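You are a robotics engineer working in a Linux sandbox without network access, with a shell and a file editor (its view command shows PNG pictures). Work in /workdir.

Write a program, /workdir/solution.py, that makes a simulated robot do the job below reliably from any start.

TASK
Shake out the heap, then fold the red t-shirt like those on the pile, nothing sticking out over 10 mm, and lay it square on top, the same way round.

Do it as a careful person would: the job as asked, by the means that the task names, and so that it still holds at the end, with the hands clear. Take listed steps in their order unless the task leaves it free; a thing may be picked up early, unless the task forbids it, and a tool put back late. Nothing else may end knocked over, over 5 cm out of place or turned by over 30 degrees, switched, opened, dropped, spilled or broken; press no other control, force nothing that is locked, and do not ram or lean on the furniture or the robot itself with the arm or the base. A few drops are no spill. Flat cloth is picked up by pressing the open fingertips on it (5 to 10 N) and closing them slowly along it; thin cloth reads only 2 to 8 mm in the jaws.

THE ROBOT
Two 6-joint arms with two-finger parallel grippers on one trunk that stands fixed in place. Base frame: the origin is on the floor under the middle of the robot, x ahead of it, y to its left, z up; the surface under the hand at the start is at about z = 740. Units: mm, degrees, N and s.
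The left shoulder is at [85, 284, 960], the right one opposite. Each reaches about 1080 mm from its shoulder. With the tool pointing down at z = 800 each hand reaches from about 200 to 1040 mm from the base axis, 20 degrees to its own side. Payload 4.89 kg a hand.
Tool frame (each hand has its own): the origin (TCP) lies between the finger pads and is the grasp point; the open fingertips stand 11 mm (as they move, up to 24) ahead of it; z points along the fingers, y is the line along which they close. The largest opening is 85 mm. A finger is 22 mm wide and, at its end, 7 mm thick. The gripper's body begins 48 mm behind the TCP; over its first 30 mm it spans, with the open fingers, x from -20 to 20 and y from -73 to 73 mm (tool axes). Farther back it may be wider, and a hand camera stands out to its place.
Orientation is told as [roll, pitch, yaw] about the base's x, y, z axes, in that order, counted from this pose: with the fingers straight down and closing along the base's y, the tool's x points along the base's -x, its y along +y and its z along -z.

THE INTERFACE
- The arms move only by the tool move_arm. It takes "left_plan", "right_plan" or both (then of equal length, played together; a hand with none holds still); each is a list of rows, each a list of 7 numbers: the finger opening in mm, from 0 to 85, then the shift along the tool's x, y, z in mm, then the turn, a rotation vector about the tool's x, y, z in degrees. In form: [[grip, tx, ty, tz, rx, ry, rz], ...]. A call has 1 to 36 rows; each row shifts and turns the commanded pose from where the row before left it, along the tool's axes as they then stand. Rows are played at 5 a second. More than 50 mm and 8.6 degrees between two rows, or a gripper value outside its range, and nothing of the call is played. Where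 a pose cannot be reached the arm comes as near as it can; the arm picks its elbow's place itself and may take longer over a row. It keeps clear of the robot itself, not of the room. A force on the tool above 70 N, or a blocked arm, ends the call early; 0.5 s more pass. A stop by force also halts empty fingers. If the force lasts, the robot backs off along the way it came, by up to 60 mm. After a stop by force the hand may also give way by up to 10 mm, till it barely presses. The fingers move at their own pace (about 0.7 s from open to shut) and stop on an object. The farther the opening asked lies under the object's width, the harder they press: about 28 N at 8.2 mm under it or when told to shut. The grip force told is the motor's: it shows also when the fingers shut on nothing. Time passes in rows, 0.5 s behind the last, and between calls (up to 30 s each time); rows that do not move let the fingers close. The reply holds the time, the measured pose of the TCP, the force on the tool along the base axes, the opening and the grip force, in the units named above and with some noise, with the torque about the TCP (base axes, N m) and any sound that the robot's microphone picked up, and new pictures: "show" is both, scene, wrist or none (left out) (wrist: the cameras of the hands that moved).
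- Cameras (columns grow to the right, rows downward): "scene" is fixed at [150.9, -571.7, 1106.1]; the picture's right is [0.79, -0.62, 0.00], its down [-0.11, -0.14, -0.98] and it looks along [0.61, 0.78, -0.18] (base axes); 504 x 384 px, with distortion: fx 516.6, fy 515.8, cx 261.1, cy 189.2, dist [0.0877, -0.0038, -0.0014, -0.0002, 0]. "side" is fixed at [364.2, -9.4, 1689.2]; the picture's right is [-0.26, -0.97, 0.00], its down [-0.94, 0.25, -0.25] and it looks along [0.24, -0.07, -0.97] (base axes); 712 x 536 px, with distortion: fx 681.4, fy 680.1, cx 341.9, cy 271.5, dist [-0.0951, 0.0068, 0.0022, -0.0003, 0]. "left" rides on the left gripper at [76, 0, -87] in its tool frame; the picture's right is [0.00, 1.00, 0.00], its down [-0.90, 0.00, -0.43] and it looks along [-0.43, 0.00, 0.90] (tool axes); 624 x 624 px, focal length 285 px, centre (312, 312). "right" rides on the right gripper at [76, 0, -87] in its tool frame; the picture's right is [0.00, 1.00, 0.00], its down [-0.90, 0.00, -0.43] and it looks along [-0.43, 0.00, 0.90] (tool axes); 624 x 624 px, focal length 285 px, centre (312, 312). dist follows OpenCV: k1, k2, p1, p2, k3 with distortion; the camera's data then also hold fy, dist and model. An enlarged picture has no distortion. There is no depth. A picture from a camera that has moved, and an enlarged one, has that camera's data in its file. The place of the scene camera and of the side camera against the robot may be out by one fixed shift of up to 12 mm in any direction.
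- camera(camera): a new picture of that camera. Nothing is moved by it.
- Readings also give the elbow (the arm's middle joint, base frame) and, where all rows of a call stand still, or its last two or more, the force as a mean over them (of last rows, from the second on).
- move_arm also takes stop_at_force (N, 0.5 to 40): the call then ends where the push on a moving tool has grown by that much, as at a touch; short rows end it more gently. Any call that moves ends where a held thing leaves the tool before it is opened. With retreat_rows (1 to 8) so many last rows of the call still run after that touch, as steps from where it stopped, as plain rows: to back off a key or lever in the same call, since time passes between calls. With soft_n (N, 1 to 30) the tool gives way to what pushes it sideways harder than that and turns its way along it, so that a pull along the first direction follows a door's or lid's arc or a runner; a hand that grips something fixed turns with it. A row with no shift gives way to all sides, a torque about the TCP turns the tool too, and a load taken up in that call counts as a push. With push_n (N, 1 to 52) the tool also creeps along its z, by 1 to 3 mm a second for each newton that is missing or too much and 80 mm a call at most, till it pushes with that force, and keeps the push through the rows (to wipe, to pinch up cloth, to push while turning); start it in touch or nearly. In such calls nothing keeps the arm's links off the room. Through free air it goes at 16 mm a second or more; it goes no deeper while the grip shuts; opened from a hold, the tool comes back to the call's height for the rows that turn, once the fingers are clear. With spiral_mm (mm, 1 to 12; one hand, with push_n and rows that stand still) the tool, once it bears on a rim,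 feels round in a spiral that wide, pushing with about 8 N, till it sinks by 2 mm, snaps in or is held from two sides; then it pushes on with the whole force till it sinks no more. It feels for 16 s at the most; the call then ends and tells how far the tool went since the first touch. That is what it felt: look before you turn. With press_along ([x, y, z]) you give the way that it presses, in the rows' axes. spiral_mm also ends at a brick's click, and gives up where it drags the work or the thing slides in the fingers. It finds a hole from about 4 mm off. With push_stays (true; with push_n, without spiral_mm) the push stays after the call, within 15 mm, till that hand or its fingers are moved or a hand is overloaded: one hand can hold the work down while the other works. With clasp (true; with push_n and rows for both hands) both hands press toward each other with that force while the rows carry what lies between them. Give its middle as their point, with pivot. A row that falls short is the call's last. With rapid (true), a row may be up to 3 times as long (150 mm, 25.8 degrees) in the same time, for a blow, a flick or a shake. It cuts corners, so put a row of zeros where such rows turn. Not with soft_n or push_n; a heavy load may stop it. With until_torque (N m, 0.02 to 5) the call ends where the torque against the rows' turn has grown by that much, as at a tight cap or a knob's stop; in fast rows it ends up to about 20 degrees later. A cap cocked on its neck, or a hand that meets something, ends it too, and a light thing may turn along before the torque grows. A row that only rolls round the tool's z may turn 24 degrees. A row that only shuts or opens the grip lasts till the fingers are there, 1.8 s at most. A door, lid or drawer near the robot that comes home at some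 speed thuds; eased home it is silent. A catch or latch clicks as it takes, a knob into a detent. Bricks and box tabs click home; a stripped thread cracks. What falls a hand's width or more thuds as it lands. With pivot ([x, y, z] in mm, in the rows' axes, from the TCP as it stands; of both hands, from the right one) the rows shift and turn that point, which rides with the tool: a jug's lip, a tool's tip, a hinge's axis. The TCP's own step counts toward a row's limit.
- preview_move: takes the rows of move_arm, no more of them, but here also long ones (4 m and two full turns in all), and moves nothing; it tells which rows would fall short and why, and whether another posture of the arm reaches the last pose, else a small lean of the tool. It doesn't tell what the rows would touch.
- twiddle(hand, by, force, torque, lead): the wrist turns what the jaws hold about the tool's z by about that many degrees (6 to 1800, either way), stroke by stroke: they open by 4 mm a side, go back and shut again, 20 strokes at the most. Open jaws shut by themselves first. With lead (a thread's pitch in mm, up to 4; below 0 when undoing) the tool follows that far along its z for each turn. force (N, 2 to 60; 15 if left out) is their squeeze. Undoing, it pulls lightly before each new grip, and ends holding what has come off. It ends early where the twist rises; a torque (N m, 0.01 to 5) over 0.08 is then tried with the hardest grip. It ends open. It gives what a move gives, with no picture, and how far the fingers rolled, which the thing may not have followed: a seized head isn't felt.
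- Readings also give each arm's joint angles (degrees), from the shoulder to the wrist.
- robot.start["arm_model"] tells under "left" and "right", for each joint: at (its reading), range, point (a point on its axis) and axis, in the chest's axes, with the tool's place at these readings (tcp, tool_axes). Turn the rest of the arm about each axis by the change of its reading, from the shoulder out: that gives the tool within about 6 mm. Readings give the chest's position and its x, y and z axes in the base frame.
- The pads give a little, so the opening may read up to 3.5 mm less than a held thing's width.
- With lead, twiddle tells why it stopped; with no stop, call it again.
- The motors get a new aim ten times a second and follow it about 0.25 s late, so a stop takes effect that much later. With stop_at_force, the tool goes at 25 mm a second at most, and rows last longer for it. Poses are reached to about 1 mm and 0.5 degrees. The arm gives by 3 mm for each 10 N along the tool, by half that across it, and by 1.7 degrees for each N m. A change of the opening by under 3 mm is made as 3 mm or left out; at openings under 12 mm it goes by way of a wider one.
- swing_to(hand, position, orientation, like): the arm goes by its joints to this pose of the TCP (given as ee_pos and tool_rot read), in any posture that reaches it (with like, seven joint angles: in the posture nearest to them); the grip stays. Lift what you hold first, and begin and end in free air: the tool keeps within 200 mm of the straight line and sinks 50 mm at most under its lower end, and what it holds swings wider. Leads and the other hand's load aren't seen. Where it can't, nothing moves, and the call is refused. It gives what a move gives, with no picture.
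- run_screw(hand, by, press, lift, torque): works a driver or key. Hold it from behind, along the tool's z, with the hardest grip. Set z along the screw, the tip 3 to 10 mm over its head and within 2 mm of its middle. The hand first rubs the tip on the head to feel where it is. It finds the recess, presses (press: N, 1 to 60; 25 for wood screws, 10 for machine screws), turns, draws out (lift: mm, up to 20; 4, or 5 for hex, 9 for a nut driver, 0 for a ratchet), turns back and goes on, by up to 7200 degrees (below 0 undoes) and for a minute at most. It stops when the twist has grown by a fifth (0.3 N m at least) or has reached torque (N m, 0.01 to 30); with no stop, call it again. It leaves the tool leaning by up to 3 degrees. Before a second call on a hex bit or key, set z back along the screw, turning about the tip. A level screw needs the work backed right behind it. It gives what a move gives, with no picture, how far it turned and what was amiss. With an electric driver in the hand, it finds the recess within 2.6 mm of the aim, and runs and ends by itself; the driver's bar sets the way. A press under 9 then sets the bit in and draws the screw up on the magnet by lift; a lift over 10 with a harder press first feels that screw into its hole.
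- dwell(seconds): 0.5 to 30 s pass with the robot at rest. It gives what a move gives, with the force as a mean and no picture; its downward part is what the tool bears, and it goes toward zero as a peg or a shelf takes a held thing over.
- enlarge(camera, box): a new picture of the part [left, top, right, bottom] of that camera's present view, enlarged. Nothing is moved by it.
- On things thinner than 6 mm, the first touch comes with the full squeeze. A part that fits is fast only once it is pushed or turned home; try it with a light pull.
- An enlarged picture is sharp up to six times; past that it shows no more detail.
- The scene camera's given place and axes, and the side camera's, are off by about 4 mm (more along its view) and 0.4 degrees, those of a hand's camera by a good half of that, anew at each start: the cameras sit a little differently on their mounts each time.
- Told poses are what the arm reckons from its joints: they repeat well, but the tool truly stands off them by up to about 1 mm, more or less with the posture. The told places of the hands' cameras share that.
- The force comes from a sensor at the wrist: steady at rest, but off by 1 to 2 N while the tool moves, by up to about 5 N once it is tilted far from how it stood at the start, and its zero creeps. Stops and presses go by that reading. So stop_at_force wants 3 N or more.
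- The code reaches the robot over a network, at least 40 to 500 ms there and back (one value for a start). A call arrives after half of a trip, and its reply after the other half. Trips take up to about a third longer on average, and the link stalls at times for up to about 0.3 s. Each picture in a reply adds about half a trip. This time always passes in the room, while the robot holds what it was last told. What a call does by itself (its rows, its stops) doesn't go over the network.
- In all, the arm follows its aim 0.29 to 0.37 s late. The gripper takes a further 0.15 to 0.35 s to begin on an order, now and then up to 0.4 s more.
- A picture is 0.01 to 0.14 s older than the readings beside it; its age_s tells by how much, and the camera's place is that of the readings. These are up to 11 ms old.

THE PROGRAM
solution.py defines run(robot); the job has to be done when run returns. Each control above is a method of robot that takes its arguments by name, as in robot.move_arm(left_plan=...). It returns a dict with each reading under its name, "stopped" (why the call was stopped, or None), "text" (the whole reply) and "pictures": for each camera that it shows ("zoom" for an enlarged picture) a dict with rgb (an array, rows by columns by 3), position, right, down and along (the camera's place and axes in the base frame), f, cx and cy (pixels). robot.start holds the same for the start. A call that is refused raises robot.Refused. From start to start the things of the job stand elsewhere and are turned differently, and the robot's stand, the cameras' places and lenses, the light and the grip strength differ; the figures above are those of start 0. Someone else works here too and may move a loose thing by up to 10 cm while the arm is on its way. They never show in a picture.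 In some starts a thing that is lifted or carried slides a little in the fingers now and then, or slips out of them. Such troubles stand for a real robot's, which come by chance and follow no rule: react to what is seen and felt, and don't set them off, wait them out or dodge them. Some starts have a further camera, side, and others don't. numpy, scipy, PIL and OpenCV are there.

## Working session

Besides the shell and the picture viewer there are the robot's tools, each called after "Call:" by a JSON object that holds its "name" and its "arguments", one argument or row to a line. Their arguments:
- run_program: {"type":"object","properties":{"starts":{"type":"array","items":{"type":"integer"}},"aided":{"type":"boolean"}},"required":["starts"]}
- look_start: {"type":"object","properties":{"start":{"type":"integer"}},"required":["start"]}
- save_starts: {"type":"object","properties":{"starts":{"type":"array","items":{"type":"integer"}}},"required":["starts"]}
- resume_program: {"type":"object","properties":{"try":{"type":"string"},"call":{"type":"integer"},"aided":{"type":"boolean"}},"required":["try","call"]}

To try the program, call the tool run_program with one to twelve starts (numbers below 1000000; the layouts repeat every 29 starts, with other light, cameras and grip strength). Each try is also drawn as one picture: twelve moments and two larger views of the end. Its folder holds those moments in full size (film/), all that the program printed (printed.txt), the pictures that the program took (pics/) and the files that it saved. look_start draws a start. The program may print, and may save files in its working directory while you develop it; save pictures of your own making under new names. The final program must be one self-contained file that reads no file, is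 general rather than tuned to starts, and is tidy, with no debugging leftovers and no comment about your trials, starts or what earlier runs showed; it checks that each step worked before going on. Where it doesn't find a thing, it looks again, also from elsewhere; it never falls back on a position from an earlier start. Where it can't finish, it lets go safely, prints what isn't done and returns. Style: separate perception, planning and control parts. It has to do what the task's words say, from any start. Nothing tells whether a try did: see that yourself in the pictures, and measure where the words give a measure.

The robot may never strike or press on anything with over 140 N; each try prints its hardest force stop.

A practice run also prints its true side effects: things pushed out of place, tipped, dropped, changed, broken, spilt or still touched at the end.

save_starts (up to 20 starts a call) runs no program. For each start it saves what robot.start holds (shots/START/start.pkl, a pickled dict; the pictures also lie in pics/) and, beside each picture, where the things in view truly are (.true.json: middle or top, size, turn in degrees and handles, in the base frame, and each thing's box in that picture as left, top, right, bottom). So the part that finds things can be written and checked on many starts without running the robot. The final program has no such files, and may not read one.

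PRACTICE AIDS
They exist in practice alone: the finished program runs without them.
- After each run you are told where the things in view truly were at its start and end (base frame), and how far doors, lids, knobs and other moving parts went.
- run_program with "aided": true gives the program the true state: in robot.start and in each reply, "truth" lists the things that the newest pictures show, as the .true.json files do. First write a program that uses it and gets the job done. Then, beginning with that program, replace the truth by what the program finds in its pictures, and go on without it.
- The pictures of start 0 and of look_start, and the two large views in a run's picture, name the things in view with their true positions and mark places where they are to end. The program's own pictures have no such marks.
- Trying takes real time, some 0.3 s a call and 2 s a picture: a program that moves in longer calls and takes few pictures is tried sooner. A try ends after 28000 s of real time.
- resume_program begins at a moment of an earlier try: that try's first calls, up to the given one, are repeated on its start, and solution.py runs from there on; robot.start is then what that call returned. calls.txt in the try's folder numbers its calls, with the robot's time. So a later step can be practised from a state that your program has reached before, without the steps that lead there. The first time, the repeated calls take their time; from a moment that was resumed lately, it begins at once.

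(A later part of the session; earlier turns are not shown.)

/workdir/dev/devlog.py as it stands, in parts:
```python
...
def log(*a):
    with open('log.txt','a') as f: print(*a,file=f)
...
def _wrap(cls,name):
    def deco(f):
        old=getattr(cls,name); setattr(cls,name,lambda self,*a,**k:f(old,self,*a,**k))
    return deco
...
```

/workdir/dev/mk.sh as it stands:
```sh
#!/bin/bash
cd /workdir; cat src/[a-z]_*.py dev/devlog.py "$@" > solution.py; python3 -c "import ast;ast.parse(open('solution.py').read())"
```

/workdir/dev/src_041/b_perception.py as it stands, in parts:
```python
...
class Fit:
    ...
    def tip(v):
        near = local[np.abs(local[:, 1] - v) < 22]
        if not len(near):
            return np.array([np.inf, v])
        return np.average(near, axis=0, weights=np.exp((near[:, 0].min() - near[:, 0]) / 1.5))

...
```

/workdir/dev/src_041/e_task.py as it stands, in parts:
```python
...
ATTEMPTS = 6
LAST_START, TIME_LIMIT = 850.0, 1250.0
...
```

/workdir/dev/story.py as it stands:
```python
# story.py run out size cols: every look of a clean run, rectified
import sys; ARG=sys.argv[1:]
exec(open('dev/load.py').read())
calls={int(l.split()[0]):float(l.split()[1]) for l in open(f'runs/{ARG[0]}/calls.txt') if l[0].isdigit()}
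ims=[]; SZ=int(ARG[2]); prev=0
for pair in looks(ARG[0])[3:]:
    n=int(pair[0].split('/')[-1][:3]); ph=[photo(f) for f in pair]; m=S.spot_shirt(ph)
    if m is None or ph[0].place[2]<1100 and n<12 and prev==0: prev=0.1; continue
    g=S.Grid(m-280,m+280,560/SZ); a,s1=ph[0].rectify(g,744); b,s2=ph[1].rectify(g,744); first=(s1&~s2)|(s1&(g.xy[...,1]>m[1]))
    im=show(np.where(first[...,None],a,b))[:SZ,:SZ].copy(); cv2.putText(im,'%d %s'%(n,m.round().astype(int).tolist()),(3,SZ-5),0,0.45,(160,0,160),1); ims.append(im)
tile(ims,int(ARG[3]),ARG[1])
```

View /workdir/runs/042_start250/film.png

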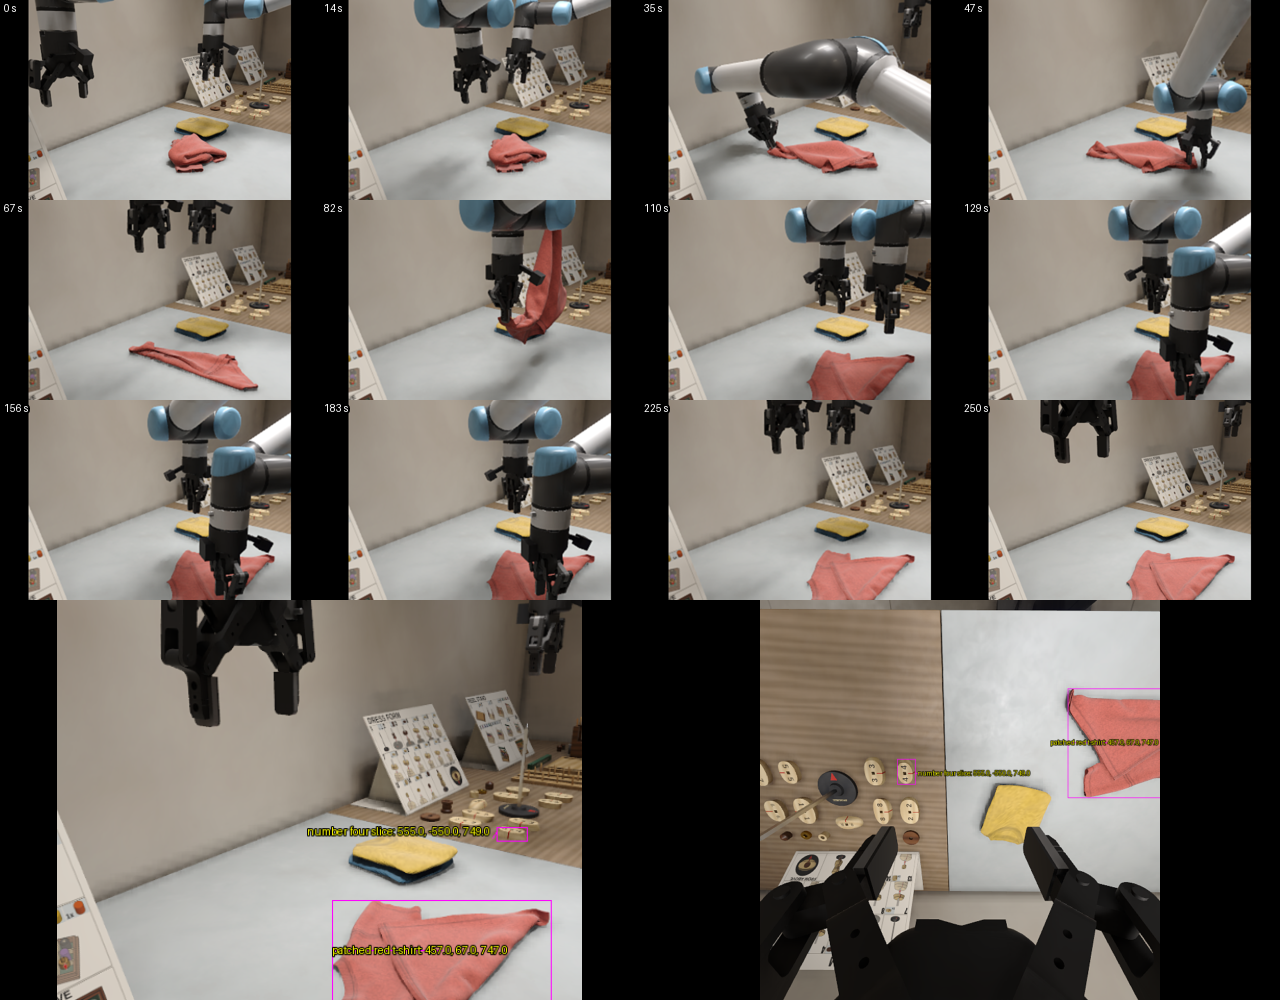

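View /workdir/dev/a.png

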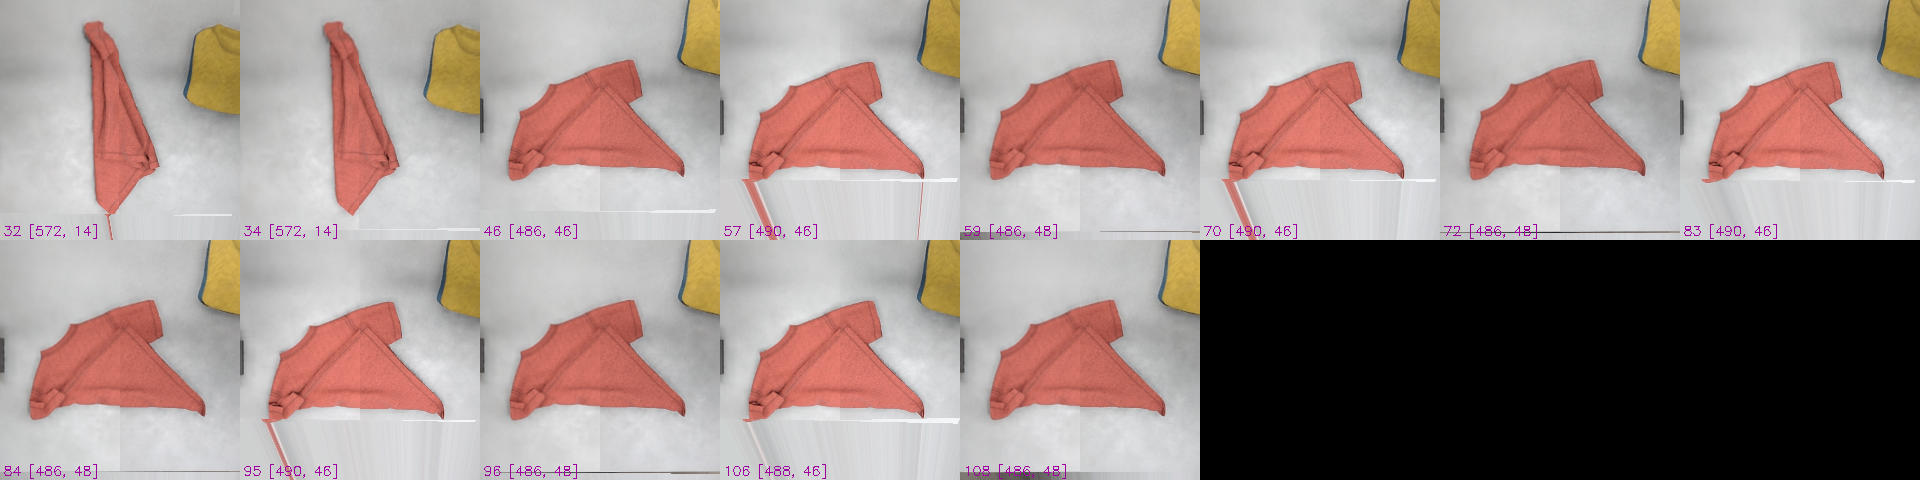

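```bash
cd /workdir; cat dev/load.py dev/resume.py; ls runs/042_start250/pics | head -60; cat runs/042_start250/pics/033_left.json; ls runs/042_start250/film
```

```text
import glob,json,cv2,numpy as np,sys
src=''.join(open(f).read() for f in sorted(glob.glob('/workdir/src/[a-z]_*.py')))
import types; S=types.ModuleType('S'); sys.modules['S']=S; exec(compile(src,'S','exec'),S.__dict__)
def log(*a): print(*a)
S.log=log
def pic(path):
    p=json.load(open(path.replace('.png','.json'))); p['rgb']=cv2.imread(path)[...,::-1].copy(); return p
def photo(path):
    p=pic(path); ph=S.Photo(p)
    if 'zoom' in path:
        ph.clear[:]=1; ph.clear[ph.rgb.max(-1)<0.3]=0; ph.clear[:2]=ph.clear[-2:]=0; ph.clear[:,:2]=ph.clear[:,-2:]=0
    return ph
def truth(s):
    T={}
    for f in glob.glob(f'/workdir/shots/{s%29}/pics/*.true.json'):
        for t in json.load(open(f))['things']: T[t['name']]=t
    return T
def show(rgb): return np.ascontiguousarray(np.clip(rgb[::-1,::-1,::-1]*200,0,255).astype('u1'))
def px(grid,P):
    c=(np.asarray(P,float)-grid.low)/grid.step; n=np.array(grid.xy.shape[:2])-1; return np.round((n-c)[...,::-1]).astype('i4')
def tile(ims,cols,out,size=None):
    if size: ims=[cv2.resize(i,None,fx=size/max(i.shape),fy=size/max(i.shape),interpolation=cv2.INTER_AREA) for i in ims]
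    h=max(i.shape[0] for i in ims); w=max(i.shape[1] for i in ims); rows=(len(ims)+cols-1)//cols; M=np.zeros((rows*h,cols*w,3),'u1')
    for k,im in enumerate(ims): M[k//cols*h:k//cols*h+im.shape[0],k%cols*w:k%cols*w+im.shape[1]]=im
    cv2.imwrite(out,M)
def looks(run):
    """pairs of pictures taken with open jaws from lookouts, in order"""
    out=[]
    for f in sorted(glob.glob(f'/workdir/runs/{run}/pics/*_left.json')):
        g=f.replace('_left','_right')
        try: a,b=json.load(open(f)),json.load(open(g))
        except FileNotFoundError: continue
        if abs(a["position"][2]-b["position"][2])<6 and a["position"][2]>1050 and abs(a["position"][1]-b["position"][1])<330: out.append([f[:-5]+'.png',g[:-5]+'.png'])
    return out
def cloth_of(pair,z=744):
    ph=[photo(f) for f in pair]; return S.Cloth(ph,S.spot_shirt(ph),z)
def resumed(robot, place, pile=None):
    job=Job(robot)
    job.room=Room(WORKSPACE.xy[...,0]>290)
    job.pile=pile or Pile(Frame(np.array([616.,-135.]),17.1),189,173,782)
    if place is not None: job.look(np.array(place,float))
    return job
def snap(job,name):
    im=job.hands.robot.camera(camera='scene')['pictures']['scene']['rgb']; cv2.imwrite(name+'.png',im[...,::-1])
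def widths(job,f):
    P=f.local(job.cloth.outline)
    for sd in (1,-1): log('WIDTH',[int((sd*P[abs(P[:,0]-u)<4,1]).max()) for u in (28,45,70,100,130,160,200,240,280,320,360)],P[:,0].max().round())
000_left.json
000_left.png
000_right.json
000_right.png
000_scene.json
000_scene.png
000_side.json
000_side.png
001_left.json
001_left.png
001_right.json
001_right.png
002_left.json
002_left.png
002_right.json
002_right.png
003_left.json
003_left.png
003_right.json
003_right.png
005_left.json
005_left.png
005_right.json
005_right.png
006_left.json
006_left.png
006_right.json
006_right.png
008_left.json
008_left.png
008_right.json
008_right.png
019_left.json
019_left.png
019_right.json
019_right.png
021_left.json
021_left.png
021_right.json
021_right.png
032_left.json
032_left.png
032_right.json
032_right.png
034_left.json
034_left.png
034_right.json
034_right.png
035_left.json
035_left.png
035_right.json
035_right.png
046_left.json
046_left.png
046_right.json
046_right.png
047_left.json
047_left.png
047_right.json
047_right.png
00_0s.png
01_14s.png
02_35s.png
03_47s.png
04_67s.png
05_82s.png
06_110s.png
07_129s.png
08_156s.png
09_183s.png
10_225s.png
11_250s.pngcat: runs/042_start250/pics/033_left.json: No such file or directory
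```

```bash
cd /workdir; cat > dev/e30.py <<'E'
LAST_START=0; TIME_LIMIT=135; ATTEMPTS=1
@_wrap(Hands,'play')
def _(old,s,paths,**o):
    try: old(s,paths,**o)
    except Mishap as m:
        log('  goal',{h:(p[-1].tip.round().tolist(),round(p[-1].yaw),np.round(p[-1].lean).tolist()) for h,p in paths.items()}); log(s.reading['text'][:1500]); raise
E
bash dev/mk.sh dev/e30.py
```

```text
(no output)
```

Call:
{"name": "resume_program", "arguments": {
  "try": "042_start250",
  "call": 33,
  "aided": false
}}

```text
start 250: the program ran to its end; ended at 147 s after 16 calls; force stops 0; side effects: none; picture: runs/043_start250/film.png
truly, at the start (base frame, mm): patched red t-shirt middle [600.0, -18.0, 763.0], its own corners (two of the hem, then the upper outer ends) [[509.0, -25.0, 742.0], [571.0, -93.0, 755.0], [643.0, -112.0, 751.0], [579.0, 88.0, 741.0]], the middle of its top edge [701.0, -66.0, 755.0], 24% lying open; folded yellow t-shirt middle [684.0, -238.0, 770.0], turned -101.0 degrees; folded blue t-shirt middle [688.0, -234.0, 750.0], turned -104.0 degrees; leaflet middle [749.0, 625.0, 873.0], turned -90.0 degrees; long divider middle [495.0, 368.0, 757.0], turned -180.0 degrees; short divider middle [495.0, 403.0, 757.0], turned -180.0 degrees; short divider middle [495.0, 333.0, 757.0], turned -180.0 degrees; long divider middle [495.0, 438.0, 757.0], turned -180.0 degrees; divider holder middle [495.0, 403.0, 746.0], turned -90.0 degrees; short divider middle [495.0, 473.0, 757.0], turned -180.0 degrees; number two slice middle [675.0, -551.0, 749.0], turned -180.0 degrees; number four slice middle [555.0, -550.0, 749.0], turned -180.0 degrees; green button tube middle [348.0, 437.0, 762.0], turned -90.0 degrees
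truly, at the end (base frame, mm): patched red t-shirt middle [457.0, 67.0, 747.0], its own corners (two of the hem, then the upper outer ends) [[369.0, -152.0, 761.0], [568.0, 26.0, 749.0], [379.0, 251.0, 766.0], [625.0, -23.0, 749.0]], the middle of its top edge [528.0, 194.0, 742.0], 58% lying open; short divider middle [495.0, 403.0, 757.0], turned -180.0 degrees; long divider middle [495.0, 368.0, 757.0], turned -180.0 degrees; long divider middle [495.0, 438.0, 757.0], turned -180.0 degrees; short divider middle [495.0, 333.0, 757.0], turned -180.0 degrees; short divider middle [495.0, 473.0, 757.0], turned -180.0 degrees; divider holder middle [495.0, 403.0, 746.0], turned -90.0 degrees; green button tube middle [348.0, 437.0, 762.0], turned -90.0 degrees; number four slice middle [555.0, -550.0, 749.0], turned -180.0 degrees; pink chalk shaker middle [282.0, 400.0, 760.0], turned -90.0 degrees; blue darning wool middle [282.0, 475.0, 761.0], turned -90.0 degrees
Not done: the shirt isn't shaken out: the hands don't get through.
```

```bash
cd /workdir; cut -c1-900 runs/043_start250/log.txt
```

```text
  move 5 t 96.9 real 308 l [559, 220, 1140] 0 [14, 0] e1 w85.0 [-0.7, 0.1, -0.3] r [560, -220, 1139] 0 [14, 0] e1 w85.0 [-0.1, -0.3, -0.2]
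  move 4 t 98.6 real 3 l [640, 200, 1140] 0 [0, 0] e1 w85.0 [-0.7, 0.4, -0.6] r [640, -200, 1140] 0 [0, 0] e0 w85.0 [-0.5, 0.1, -0.4]
  move 4 t 100.3 real 2 l [720, 220, 1120] 0 [-14, 0] e1 w85.0 [-0.7, -0.3, -0.1] r [720, -220, 1120] 0 [-14, 0] e1 w85.0 [0.3, 0.0, -0.3]
  move 10 t 104.2 real 5 l [735, -114, 960] 0 [0, 9] e2 w85.0 [-0.2, 0.4, -0.3] r [733, -359, 960] 0 [0, -9] e0 w85.0 [0.5, 0.2, 0.1]
PILE True [ 681. -240.] -10.7 186 169 787
  move 15 t 109.3 real 5 l [537, 187, 961] 0 [0, 9] e1 w85.0 [-0.4, -0.1, -0.2] r [536, -59, 958] 0 [0, -9] e2 w85.0 [0.0, 0.4, 0.6]
LOOK 1 area 67567.0 print None
SPREAD sleeves (['left', 'right'], Frame(origin=array([384.,  64.]), angle=180))
  MISHAP a hand fell short of its goal
  move 34 t 116.3 real 7 r [350, 248, 824] 55 [0, 0] e1 w36.4 [0.2, -0.6, -0.6] l [556, 90, 903] -70 [0, 5] e156 w29.7 [-0.3, 0.8, -0.8]
  goal {'right': ([350.0, 248.0, 825.0], 56, [-0.0, 0.0]), 'left': ([584.0, -43.0, 825.0], -165, [0.0, 0.0])}
t: 116.3
left_ee_pos: [556.5, 91.6, 926.6]
left_tool_rot: [-1.7, -4.7, -70.3]
left_force: [-0.3, 0.8, -0.8]
left_ft_torque: [-0.09, -0.02, -0.01]
left_width: 29.7
left_finger_force: 0.1
left_joint angles: [18.5, 17.9, 0.0, 102.6, 122.1, 85.3, -51.8]
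left_elbow: [182.1, 372.0, 1364.0]
left hand out of reach, approached as far as the arm can: row 22 (row 22: the arm would meet the other arm; short by 13.0 mm and 8.0 degrees)
right_ee_pos: [350.4, 247.8, 848.2]
right_tool_rot: [-0.1, 0.1, 55.3]
right_force: [0.2, -0.6, -0.6]
right_ft_torque: [0.1, 0.02, 0.01]
right_width: 36.4
right_finger_force: 0.1
right_joint angles: [55.9, 40.4, 0.0, 79.1, 119.4, 90.1, 0.6]
right_elbow: [208.3, -188.1, 1283.9]
left joints allow a turn about the tool's z of: [120.0, -220.0]
right joints allow a turn about the tool's z of: [0.0, 0.0]
chest position: [-0.0, 0.0, 960.2]
chest axes: [[1.0, 0.0, 0.0], [0.0, 1.0, 0.0], [0.0, 0.0, 1.0]]
  MISHAP stopped in row 8 (left hand): the arm was blocked (arm near the other arm); the commanded pose is now the measured one
  move 20 t 118.6 real 3 r [347, 241, 827] 56 [0, 0] e8 w36.4 [0.2, 0.5, 0.0] l [557, 90, 903] -70 [0, 5] e156 w29.7 [0.6, 0.4, -0.1]
  goal {'right': ([350.0, 248.0, 825.0], 56, [-0.0, 0.0]), 'left': ([584.0, -43.0, 825.0], -165, [0.0, 0.0])}
t: 118.6
left_ee_pos: [556.7, 92.0, 926.6]
left_tool_rot: [-1.7, -4.7, -70.2]
left_force: [0.6, 0.4, -0.1]
left_ft_torque: [-0.04, 0.1, -0.01]
left_width: 29.7
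left_finger_force: 0.0
left_joint angles: [18.5, 17.9, 0.0, 102.6, 122.2, 85.3, -51.7]
left_elbow: [182.1, 372.0, 1364.0]
right_ee_pos: [346.7, 241.6, 850.7]
right_tool_rot: [-0.2, 0.4, 55.8]
right_force: [0.2, 0.5, 0.0]
right_ft_torque: [-0.08, 0.02, -0.01]
right_width: 36.4
right_finger_force: 0.1
right_joint angles: [55.9, 39.4, 0.0, 80.4, 119.5, 90.2, 0.1]
right_elbow: [206.0, -192.0, 1288.1]
left joints allow a turn about the tool's z of: [120.0, -220.0]
right joints allow a turn about the tool's z of: [170.0, -170.0]
chest position: [0.1, 0.1, 960.2]
chest axes: [[1.0, 0.0001, -0.0001], [-0.0001, 1.0, -0.0001], [0.0001, 0.0001, 1.0]]
stops so far: 1
stopped in row 8 (left hand): the arm was blocked (arm near the other arm); the commanded pose is now the measured one
  MISHAP a hand fell short of its goal
  move 14 t 119.7 real 2 l [557, 90, 903] -70 [0, 5] e156 w29.7 [0.6, 0.0, 0.4] r [347, 241, 828] 56 [0, 0] e8 w36.4 [0.2, 0.2, -0.2]
  goal {'left': ([584.0, -43.0, 825.0], -165, [0.0, 0.0]), 'right': ([350.0, 248.0, 825.0], 56, [0.0, 0.0])}
t: 119.7
left_ee_pos: [556.6, 91.6, 926.6]
left_tool_rot: [-1.7, -4.7, -70.2]
left_force: [0.6, 0.0, 0.4]
left_ft_torque: [0.01, 0.12, 0.0]
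left_width: 29.7
left_finger_force: 0.1
left_joint angles: [18.5, 17.9, 0.0, 102.6, 122.1, 85.3, -51.7]
left_elbow: [182.1, 372.0, 1364.0]
right_ee_pos: [346.9, 241.1, 852.4]
right_tool_rot: [-0.2, 0.3, 55.8]
right_force: [0.2, 0.2, -0.2]
right_ft_torque: [-0.01, 0.04, -0.01]
right_width: 36.4
right_finger_force: 0.0
right_joint angles: [55.9, 39.3, 0.0, 80.3, 119.3, 90.2, 0.1]
right_elbow: [205.0, -193.0, 1288.9]
right hand out of reach, approached as far as the arm can: row 1 (row 1: the arm would meet the other arm; short by 22.0 mm and 0.0 degrees)
left joints allow a turn about the tool's z of: [120.0, -220.0]
right joints allow a turn about the tool's z of: [170.0, -170.0]
chest position: [-0.0, 0.0, 960.2]
chest axes: [[1.0, 0.0, 0.0], [0.0, 1.0, 0.0], [0.0, 0.0, 1.0]]
stops so far: 1
MISSED the hands don't get through
  move 24 t 125.5 real 4 r [526, -83, 1109] 0 [0, -2] e0 w85.0 [0.2, 0.0, -0.5] l [526, 188, 1110] 0 [0, 2] e1 w85.0 [-0.2, 0.3, -0.6]
LOOK 2 area 67379.0 print None
SPREAD sleeves (['left', 'right'], Frame(origin=array([384.,  64.]), angle=180))
  MISHAP a hand fell short of its goal
  move 36 t 133.2 real 8 r [352, 247, 824] 58 [0, 0] e2 w36.4 [0.3, 0.0, -0.7] l [564, 36, 921] -109 [0, 0] e127 w30.1 [-0.4, 0.5, 0.0]
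  goal {'right': ([352.0, 247.0, 825.0], 58, [-0.0, 0.0]), 'left': ([584.0, -44.0, 825.0], -166, [0.0, 0.0])}
t: 133.2
left_ee_pos: [564.4, 35.8, 945.4]
left_tool_rot: [0.0, -0.5, -109.1]
left_force: [-0.4, 0.5, 0.0]
left_ft_torque: [-0.06, -0.04, -0.01]
left_width: 30.1
left_finger_force: 0.2
left_joint angles: [24.9, 22.6, 0.0, 92.3, 115.0, 89.5, -84.2]
left_elbow: [204.9, 344.9, 1352.0]
left hand out of reach, approached as far as the arm can: row 28 (row 28: the arm would meet the other arm; short by 3.0 mm and 1.0 degrees)
right_ee_pos: [352.3, 246.8, 847.6]
right_tool_rot: [-0.2, 0.0, 58.3]
right_force: [0.3, 0.0, -0.7]
right_ft_torque: [0.0, 0.04, 0.0]
right_width: 36.4
right_finger_force: 0.0
right_joint angles: [55.8, 40.4, 0.0, 79.3, 119.7, 90.2, -2.5]
right_elbow: [209.1, -189.1, 1284.0]
left joints allow a turn about the tool's z of: [90.0, -260.0]
right joints allow a turn about the tool's z of: [170.0, -170.0]
chest position: [-0.0, 0.0, 960.2]
chest axes: [[1.0, 0.0, 0.0], [0.0, 1.0, 0.0], [0.0, 0.0, 1.0]]
stops so far: 1
  MISHAP a hand fell short of its goal
  move 10 t 134.4 real 2 l [564, 36, 921] -109 [0, 0] e127 w30.1 [-0.2, 0.5, -0.1] r [352, 247, 824] 58 [0, 0] e2 w36.4 [0.1, -0.1, -0.3]
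  goal {'left': ([584.0, -44.0, 825.0], -166, [0.0, 0.0]), 'right': ([352.0, 247.0, 825.0], 58, [-0.0, 0.0])}
t: 134.4
left_ee_pos: [564.3, 35.9, 945.3]
left_tool_rot: [0.0, -0.5, -109.0]
left_force: [-0.2, 0.5, -0.1]
left_ft_torque: [-0.07, -0.02, -0.01]
left_width: 30.1
left_finger_force: 0.1
left_joint angles: [24.9, 22.6, 0.0, 92.4, 115.0, 89.5, -84.1]
left_elbow: [204.9, 344.9, 1352.0]
right_ee_pos: [352.3, 246.8, 847.6]
right_tool_rot: [-0.2, 0.0, 58.3]
right_force: [0.1, -0.1, -0.3]
right_ft_torque: [0.01, 0.0, 0.0]
right_width: 36.4
right_finger_force: 0.2
right_joint angles: [55.8, 40.4, 0.0, 79.3, 119.7, 90.2, -2.5]
right_elbow: [209.1, -189.1, 1284.0]
right hand out of reach, approached as far as the arm can: row 1 (row 1: the arm would meet the other arm; short by 26.0 mm and 0.0 degrees)
left joints allow a turn about the tool's z of: [90.0, -260.0]
right joints allow a turn about the tool's z of: [170.0, -170.0]
chest position: [-0.0, 0.0, 960.2]
chest axes: [[1.0, 0.0, 0.0], [0.0, 1.0, 0.0], [0.0, 0.0, 1.0]]
stops so far: 1
  MISHAP a hand fell short of its goal
  move 14 t 135.5 real 3 l [564, 36, 921] -109 [0, 0] e127 w30.1 [-0.5, 0.4, 0.2] r [352, 247, 824] 58 [0, 0] e2 w36.4 [0.0, 0.1, -0.4]
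  goal {'left': ([584.0, -44.0, 825.0], -166, [0.0, 0.0]), 'right': ([352.0, 247.0, 825.0], 58, [-0.0, 0.0])}
t: 135.5
left_ee_pos: [564.3, 35.9, 945.3]
left_tool_rot: [0.0, -0.5, -109.0]
left_force: [-0.5, 0.4, 0.2]
left_ft_torque: [-0.05, -0.06, 0.0]
left_width: 30.1
left_finger_force: 0.1
left_joint angles: [24.9, 22.6, 0.0, 92.4, 115.0, 89.5, -84.1]
left_elbow: [204.9, 344.9, 1352.0]
right_ee_pos: [352.3, 246.8, 847.6]
right_tool_rot: [-0.2, 0.0, 58.3]
right_force: [0.0, 0.1, -0.4]
right_ft_torque: [-0.01, 0.01, 0.0]
right_width: 36.4
right_finger_force: 0.1
right_joint angles: [55.8, 40.4, 0.0, 79.3, 119.7, 90.2, -2.5]
right_elbow: [209.1, -189.1, 1284.0]
right hand out of reach, approached as far as the arm can: row 1 (row 1: the arm would meet the other arm; short by 26.0 mm and 0.0 degrees)
left joints allow a turn about the tool's z of: [90.0, -260.0]
right joints allow a turn about the tool's z of: [170.0, -170.0]
chest position: [-0.0, 0.0, 960.2]
chest axes: [[1.0, 0.0, 0.0], [0.0, 1.0, 0.0], [0.0, 0.0, 1.0]]
stops so far: 1
MISSED the hands don't get through
  MISHAP a hand fell short of its goal
  move 17 t 136.7 real 2 l [564, 36, 921] -109 [0, 0] e245 w30.1 [-0.6, 0.6, -0.1] r [352, 247, 824] 58 [0, 0] e470 w36.4 [-0.1, -0.2, -0.2]
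  goal {'left': ([527.0, 189.0, 1109.0], 0, [-0.0, 2.0]), 'right': ([527.0, -83.0, 1109.0], 0, [-0.0, -2.0])}
t: 136.7
left_ee_pos: [564.3, 35.9, 945.3]
left_tool_rot: [0.0, -0.5, -109.0]
left_force: [-0.6, 0.6, -0.1]
left_ft_torque: [-0.08, -0.06, -0.01]
left_width: 30.1
left_finger_force: 0.1
left_joint angles: [24.9, 22.6, 0.0, 92.4, 115.0, 89.5, -84.1]
left_elbow: [204.9, 344.9, 1352.0]
right_ee_pos: [352.3, 246.8, 847.6]
right_tool_rot: [-0.2, 0.0, 58.3]
right_force: [-0.1, -0.2, -0.2]
right_ft_torque: [0.03, -0.01, 0.0]
right_width: 36.4
right_finger_force: 0.1
right_joint angles: [55.8, 40.4, 0.0, 79.3, 119.7, 90.2, -2.5]
right_elbow: [209.1, -189.1, 1284.0]
right hand out of reach, approached as far as the arm can: row 1 (row 1: the arm would meet the other arm; short by 26.0 mm and 0.0 degrees)
left joints allow a turn about the tool's z of: [90.0, -260.0]
right joints allow a turn about the tool's z of: [170.0, -170.0]
chest position: [-0.0, 0.0, 960.2]
chest axes: [[1.0, 0.0, 0.0], [0.0, 1.0, 0.0], [0.0, 0.0, 1.0]]
stops so far: 1
  MISHAP a hand fell short of its goal
  move 28 t 138.5 real 3 l [563, 36, 922] -109 [0, 0] e244 w85.0 [-0.3, 0.1, -0.1] r [352, 247, 824] 58 [0, 0] e469 w85.0 [-0.1, -0.3, -0.2]
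  goal {'left': ([527.0, 189.0, 1109.0], 0, [-0.0, 2.0]), 'right': ([527.0, -83.0, 1109.0], 0, [-0.0, -2.0])}
t: 138.5
left_ee_pos: [563.1, 36.6, 945.5]
left_tool_rot: [0.0, -0.5, -109.0]
left_force: [-0.3, 0.1, -0.1]
left_ft_torque: [0.01, -0.02, -0.01]
left_width: 85.0
left_finger_force: 0.1
left_joint angles: [24.9, 22.4, 0.0, 92.6, 115.1, 89.5, -84.1]
left_elbow: [204.1, 345.0, 1353.0]
left hand out of reach, approached as far as the arm can: row 1 (row 1: the arm would meet the other arm; short by 44.0 mm and 0.0 degrees)
right_ee_pos: [352.3, 246.8, 847.7]
right_tool_rot: [-0.2, 0.0, 58.3]
right_force: [-0.1, -0.3, -0.2]
right_ft_torque: [0.05, -0.01, 0.0]
right_width: 85.0
right_finger_force: 0.1
right_joint angles: [55.8, 40.3, 0.0, 79.3, 119.7, 90.2, -2.5]
right_elbow: [209.1, -189.1, 1284.0]
left joints allow a turn about the tool's z of: [90.0, -260.0]
right joints allow a turn about the tool's z of: [170.0, -170.0]
chest position: [-0.0, 0.0, 960.2]
chest axes: [[1.0, 0.0, 0.0], [0.0, 1.0, 0.0], [0.0, 0.0, 1.0]]
stops so far: 1
  MISHAP a hand fell short of its goal
  move 29 t 140.7 real 4 r [373, 99, 919] 43 [0, 0] e305 w85.0 [-0.2, 0.1, -0.3] l [563, 36, 922] -109 [0, 0] e244 w85.0 [-0.7, 0.0, -0.4]
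  goal {'right': ([527.0, -83.0, 1109.0], 0, [-0.0, -2.0]), 'left': ([527.0, 189.0, 1109.0], 0, [-0.0, 2.0])}
t: 140.7
left_ee_pos: [563.2, 36.5, 945.5]
left_tool_rot: [0.0, -0.5, -109.0]
left_force: [-0.7, 0.0, -0.4]
left_ft_torque: [0.04, -0.07, -0.02]
left_width: 85.0
left_finger_force: 0.1
left_joint angles: [24.9, 22.4, 0.0, 92.6, 115.1, 89.5, -84.1]
left_elbow: [204.1, 345.0, 1353.0]
right_ee_pos: [372.6, 98.8, 943.2]
right_tool_rot: [0.4, -0.2, 43.0]
right_force: [-0.2, 0.1, -0.3]
right_ft_torque: [-0.01, -0.03, -0.01]
right_width: 85.0
right_finger_force: 0.1
right_joint angles: [46.0, 19.1, 0.0, 97.7, 117.0, 89.6, 2.9]
right_elbow: [152.1, -315.1, 1362.0]
right hand out of reach, approached as far as the arm can: row 6 (row 6: the arm would meet the other arm; short by 14.0 mm and 2.0 degrees)
left joints allow a turn about the tool's z of: [90.0, -260.0]
right joints allow a turn about the tool's z of: [170.0, -170.0]
chest position: [-0.0, -0.1, 960.2]
chest axes: [[1.0, -0.0001, 0.0], [0.0001, 1.0, 0.0], [0.0, 0.0, 1.0]]
stops so far: 1
  move 28 t 147.2 real 5 r [477, -400, 1119] 0 [0, 0] e3 w85.0 [0.3, -0.2, -0.6] l [479, 401, 1119] 0 [0, 0] e2 w85.0 [0.1, 0.3, -0.5]
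PRINT Not done: the shirt isn't shaken out: the hands don't get through.
```

```bash
cd /workdir; cp dev/solution_041.py solution.py; (python3 dev/story.py 042_start242 dev/a.png 190 10 &  python3 dev/story.py 042_start238 dev/b.png 190 10; wait); grep -n -v "move_arm$" runs/042_start238/calls.txt | head; cat runs/042_start238/printed.txt
```

```text
The shirt lies folded on the pile.
```

View /workdir/dev/a.png

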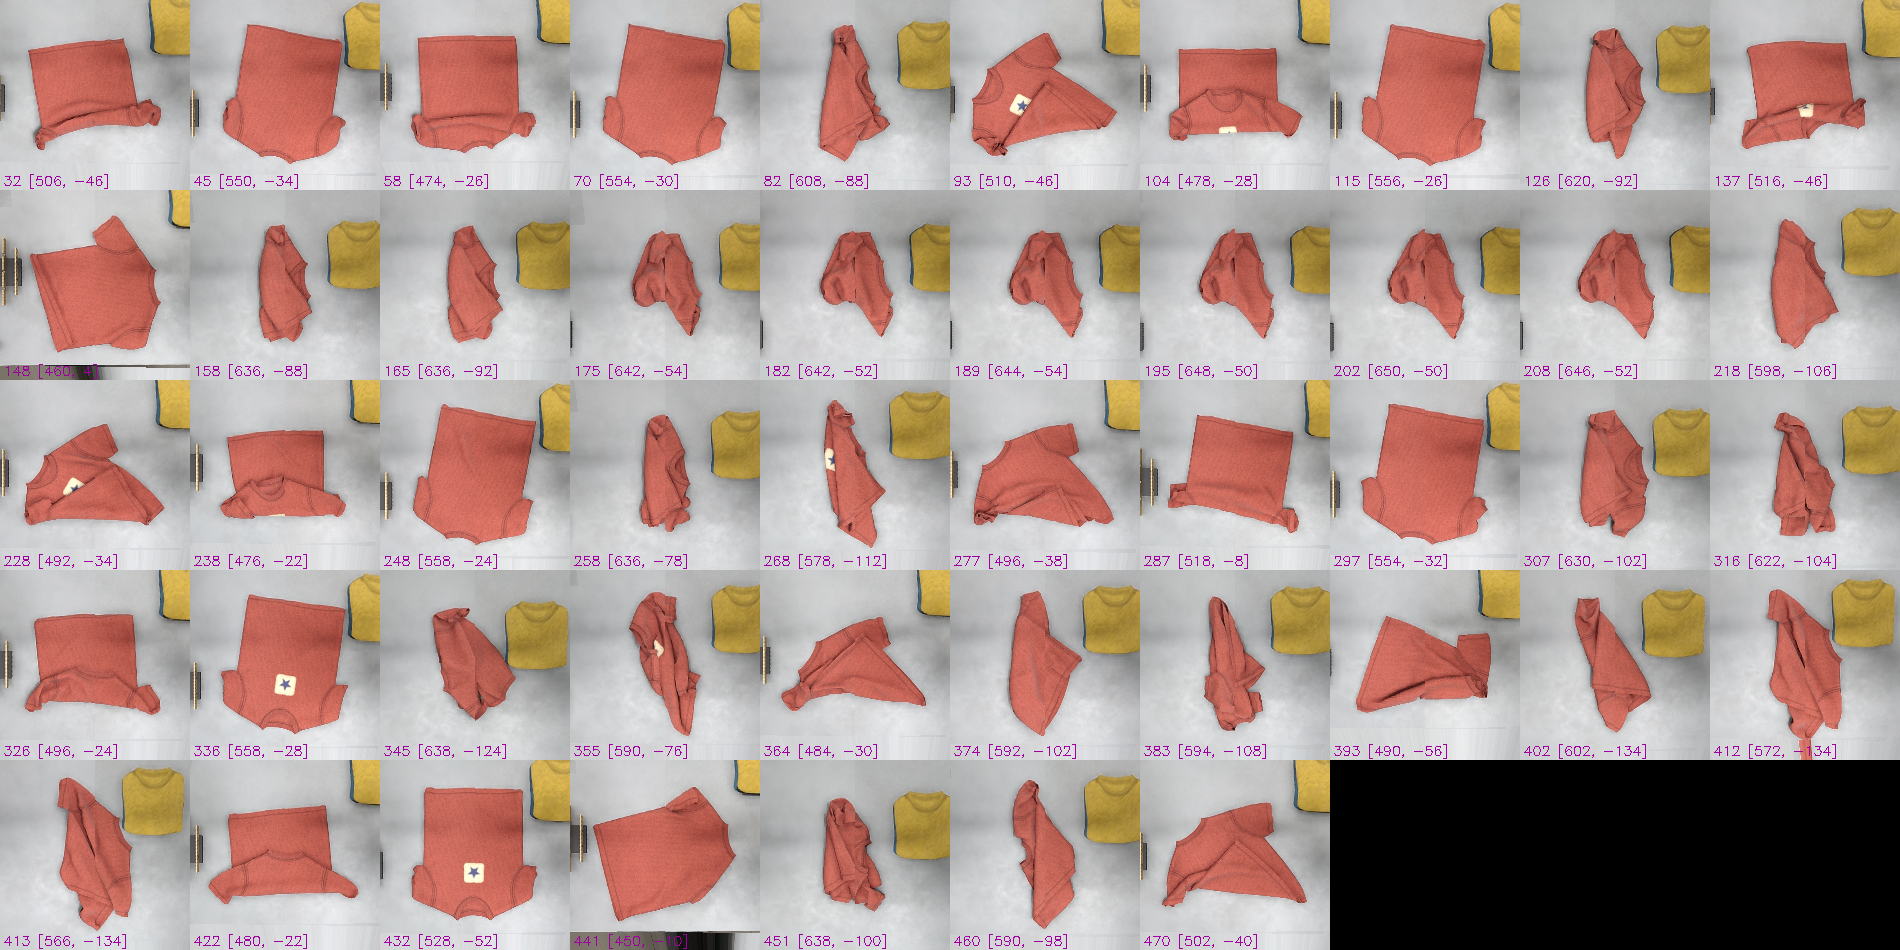

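View /workdir/dev/b.png

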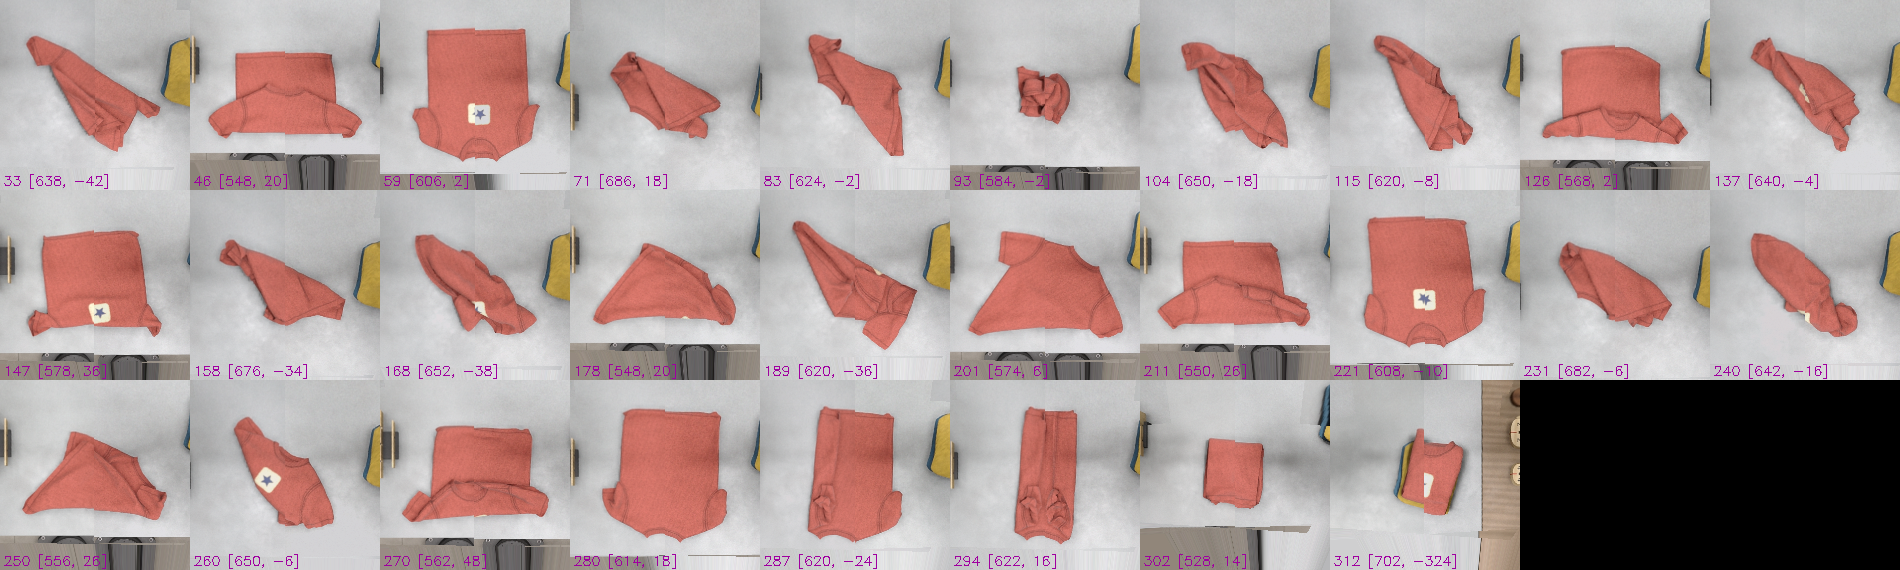

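```bash
cd /workdir; (python3 dev/story.py 042_start232 dev/a.png 190 10 &  (python3 dev/story.py 042_start248 /tmp/b1.png 190 10;  python3 dev/story.py 042_start251 /tmp/b2.png 190 10; python3 dev/story.py 042_start252 /tmp/b3.png 190 10); wait); python3 -c "
import cv2,numpy as np
cv2.imwrite('dev/b.png',np.vstack([cv2.imread('/tmp/b%d.png'%k) for k in (1,2,3)]))"
```

```text
(no output)
```

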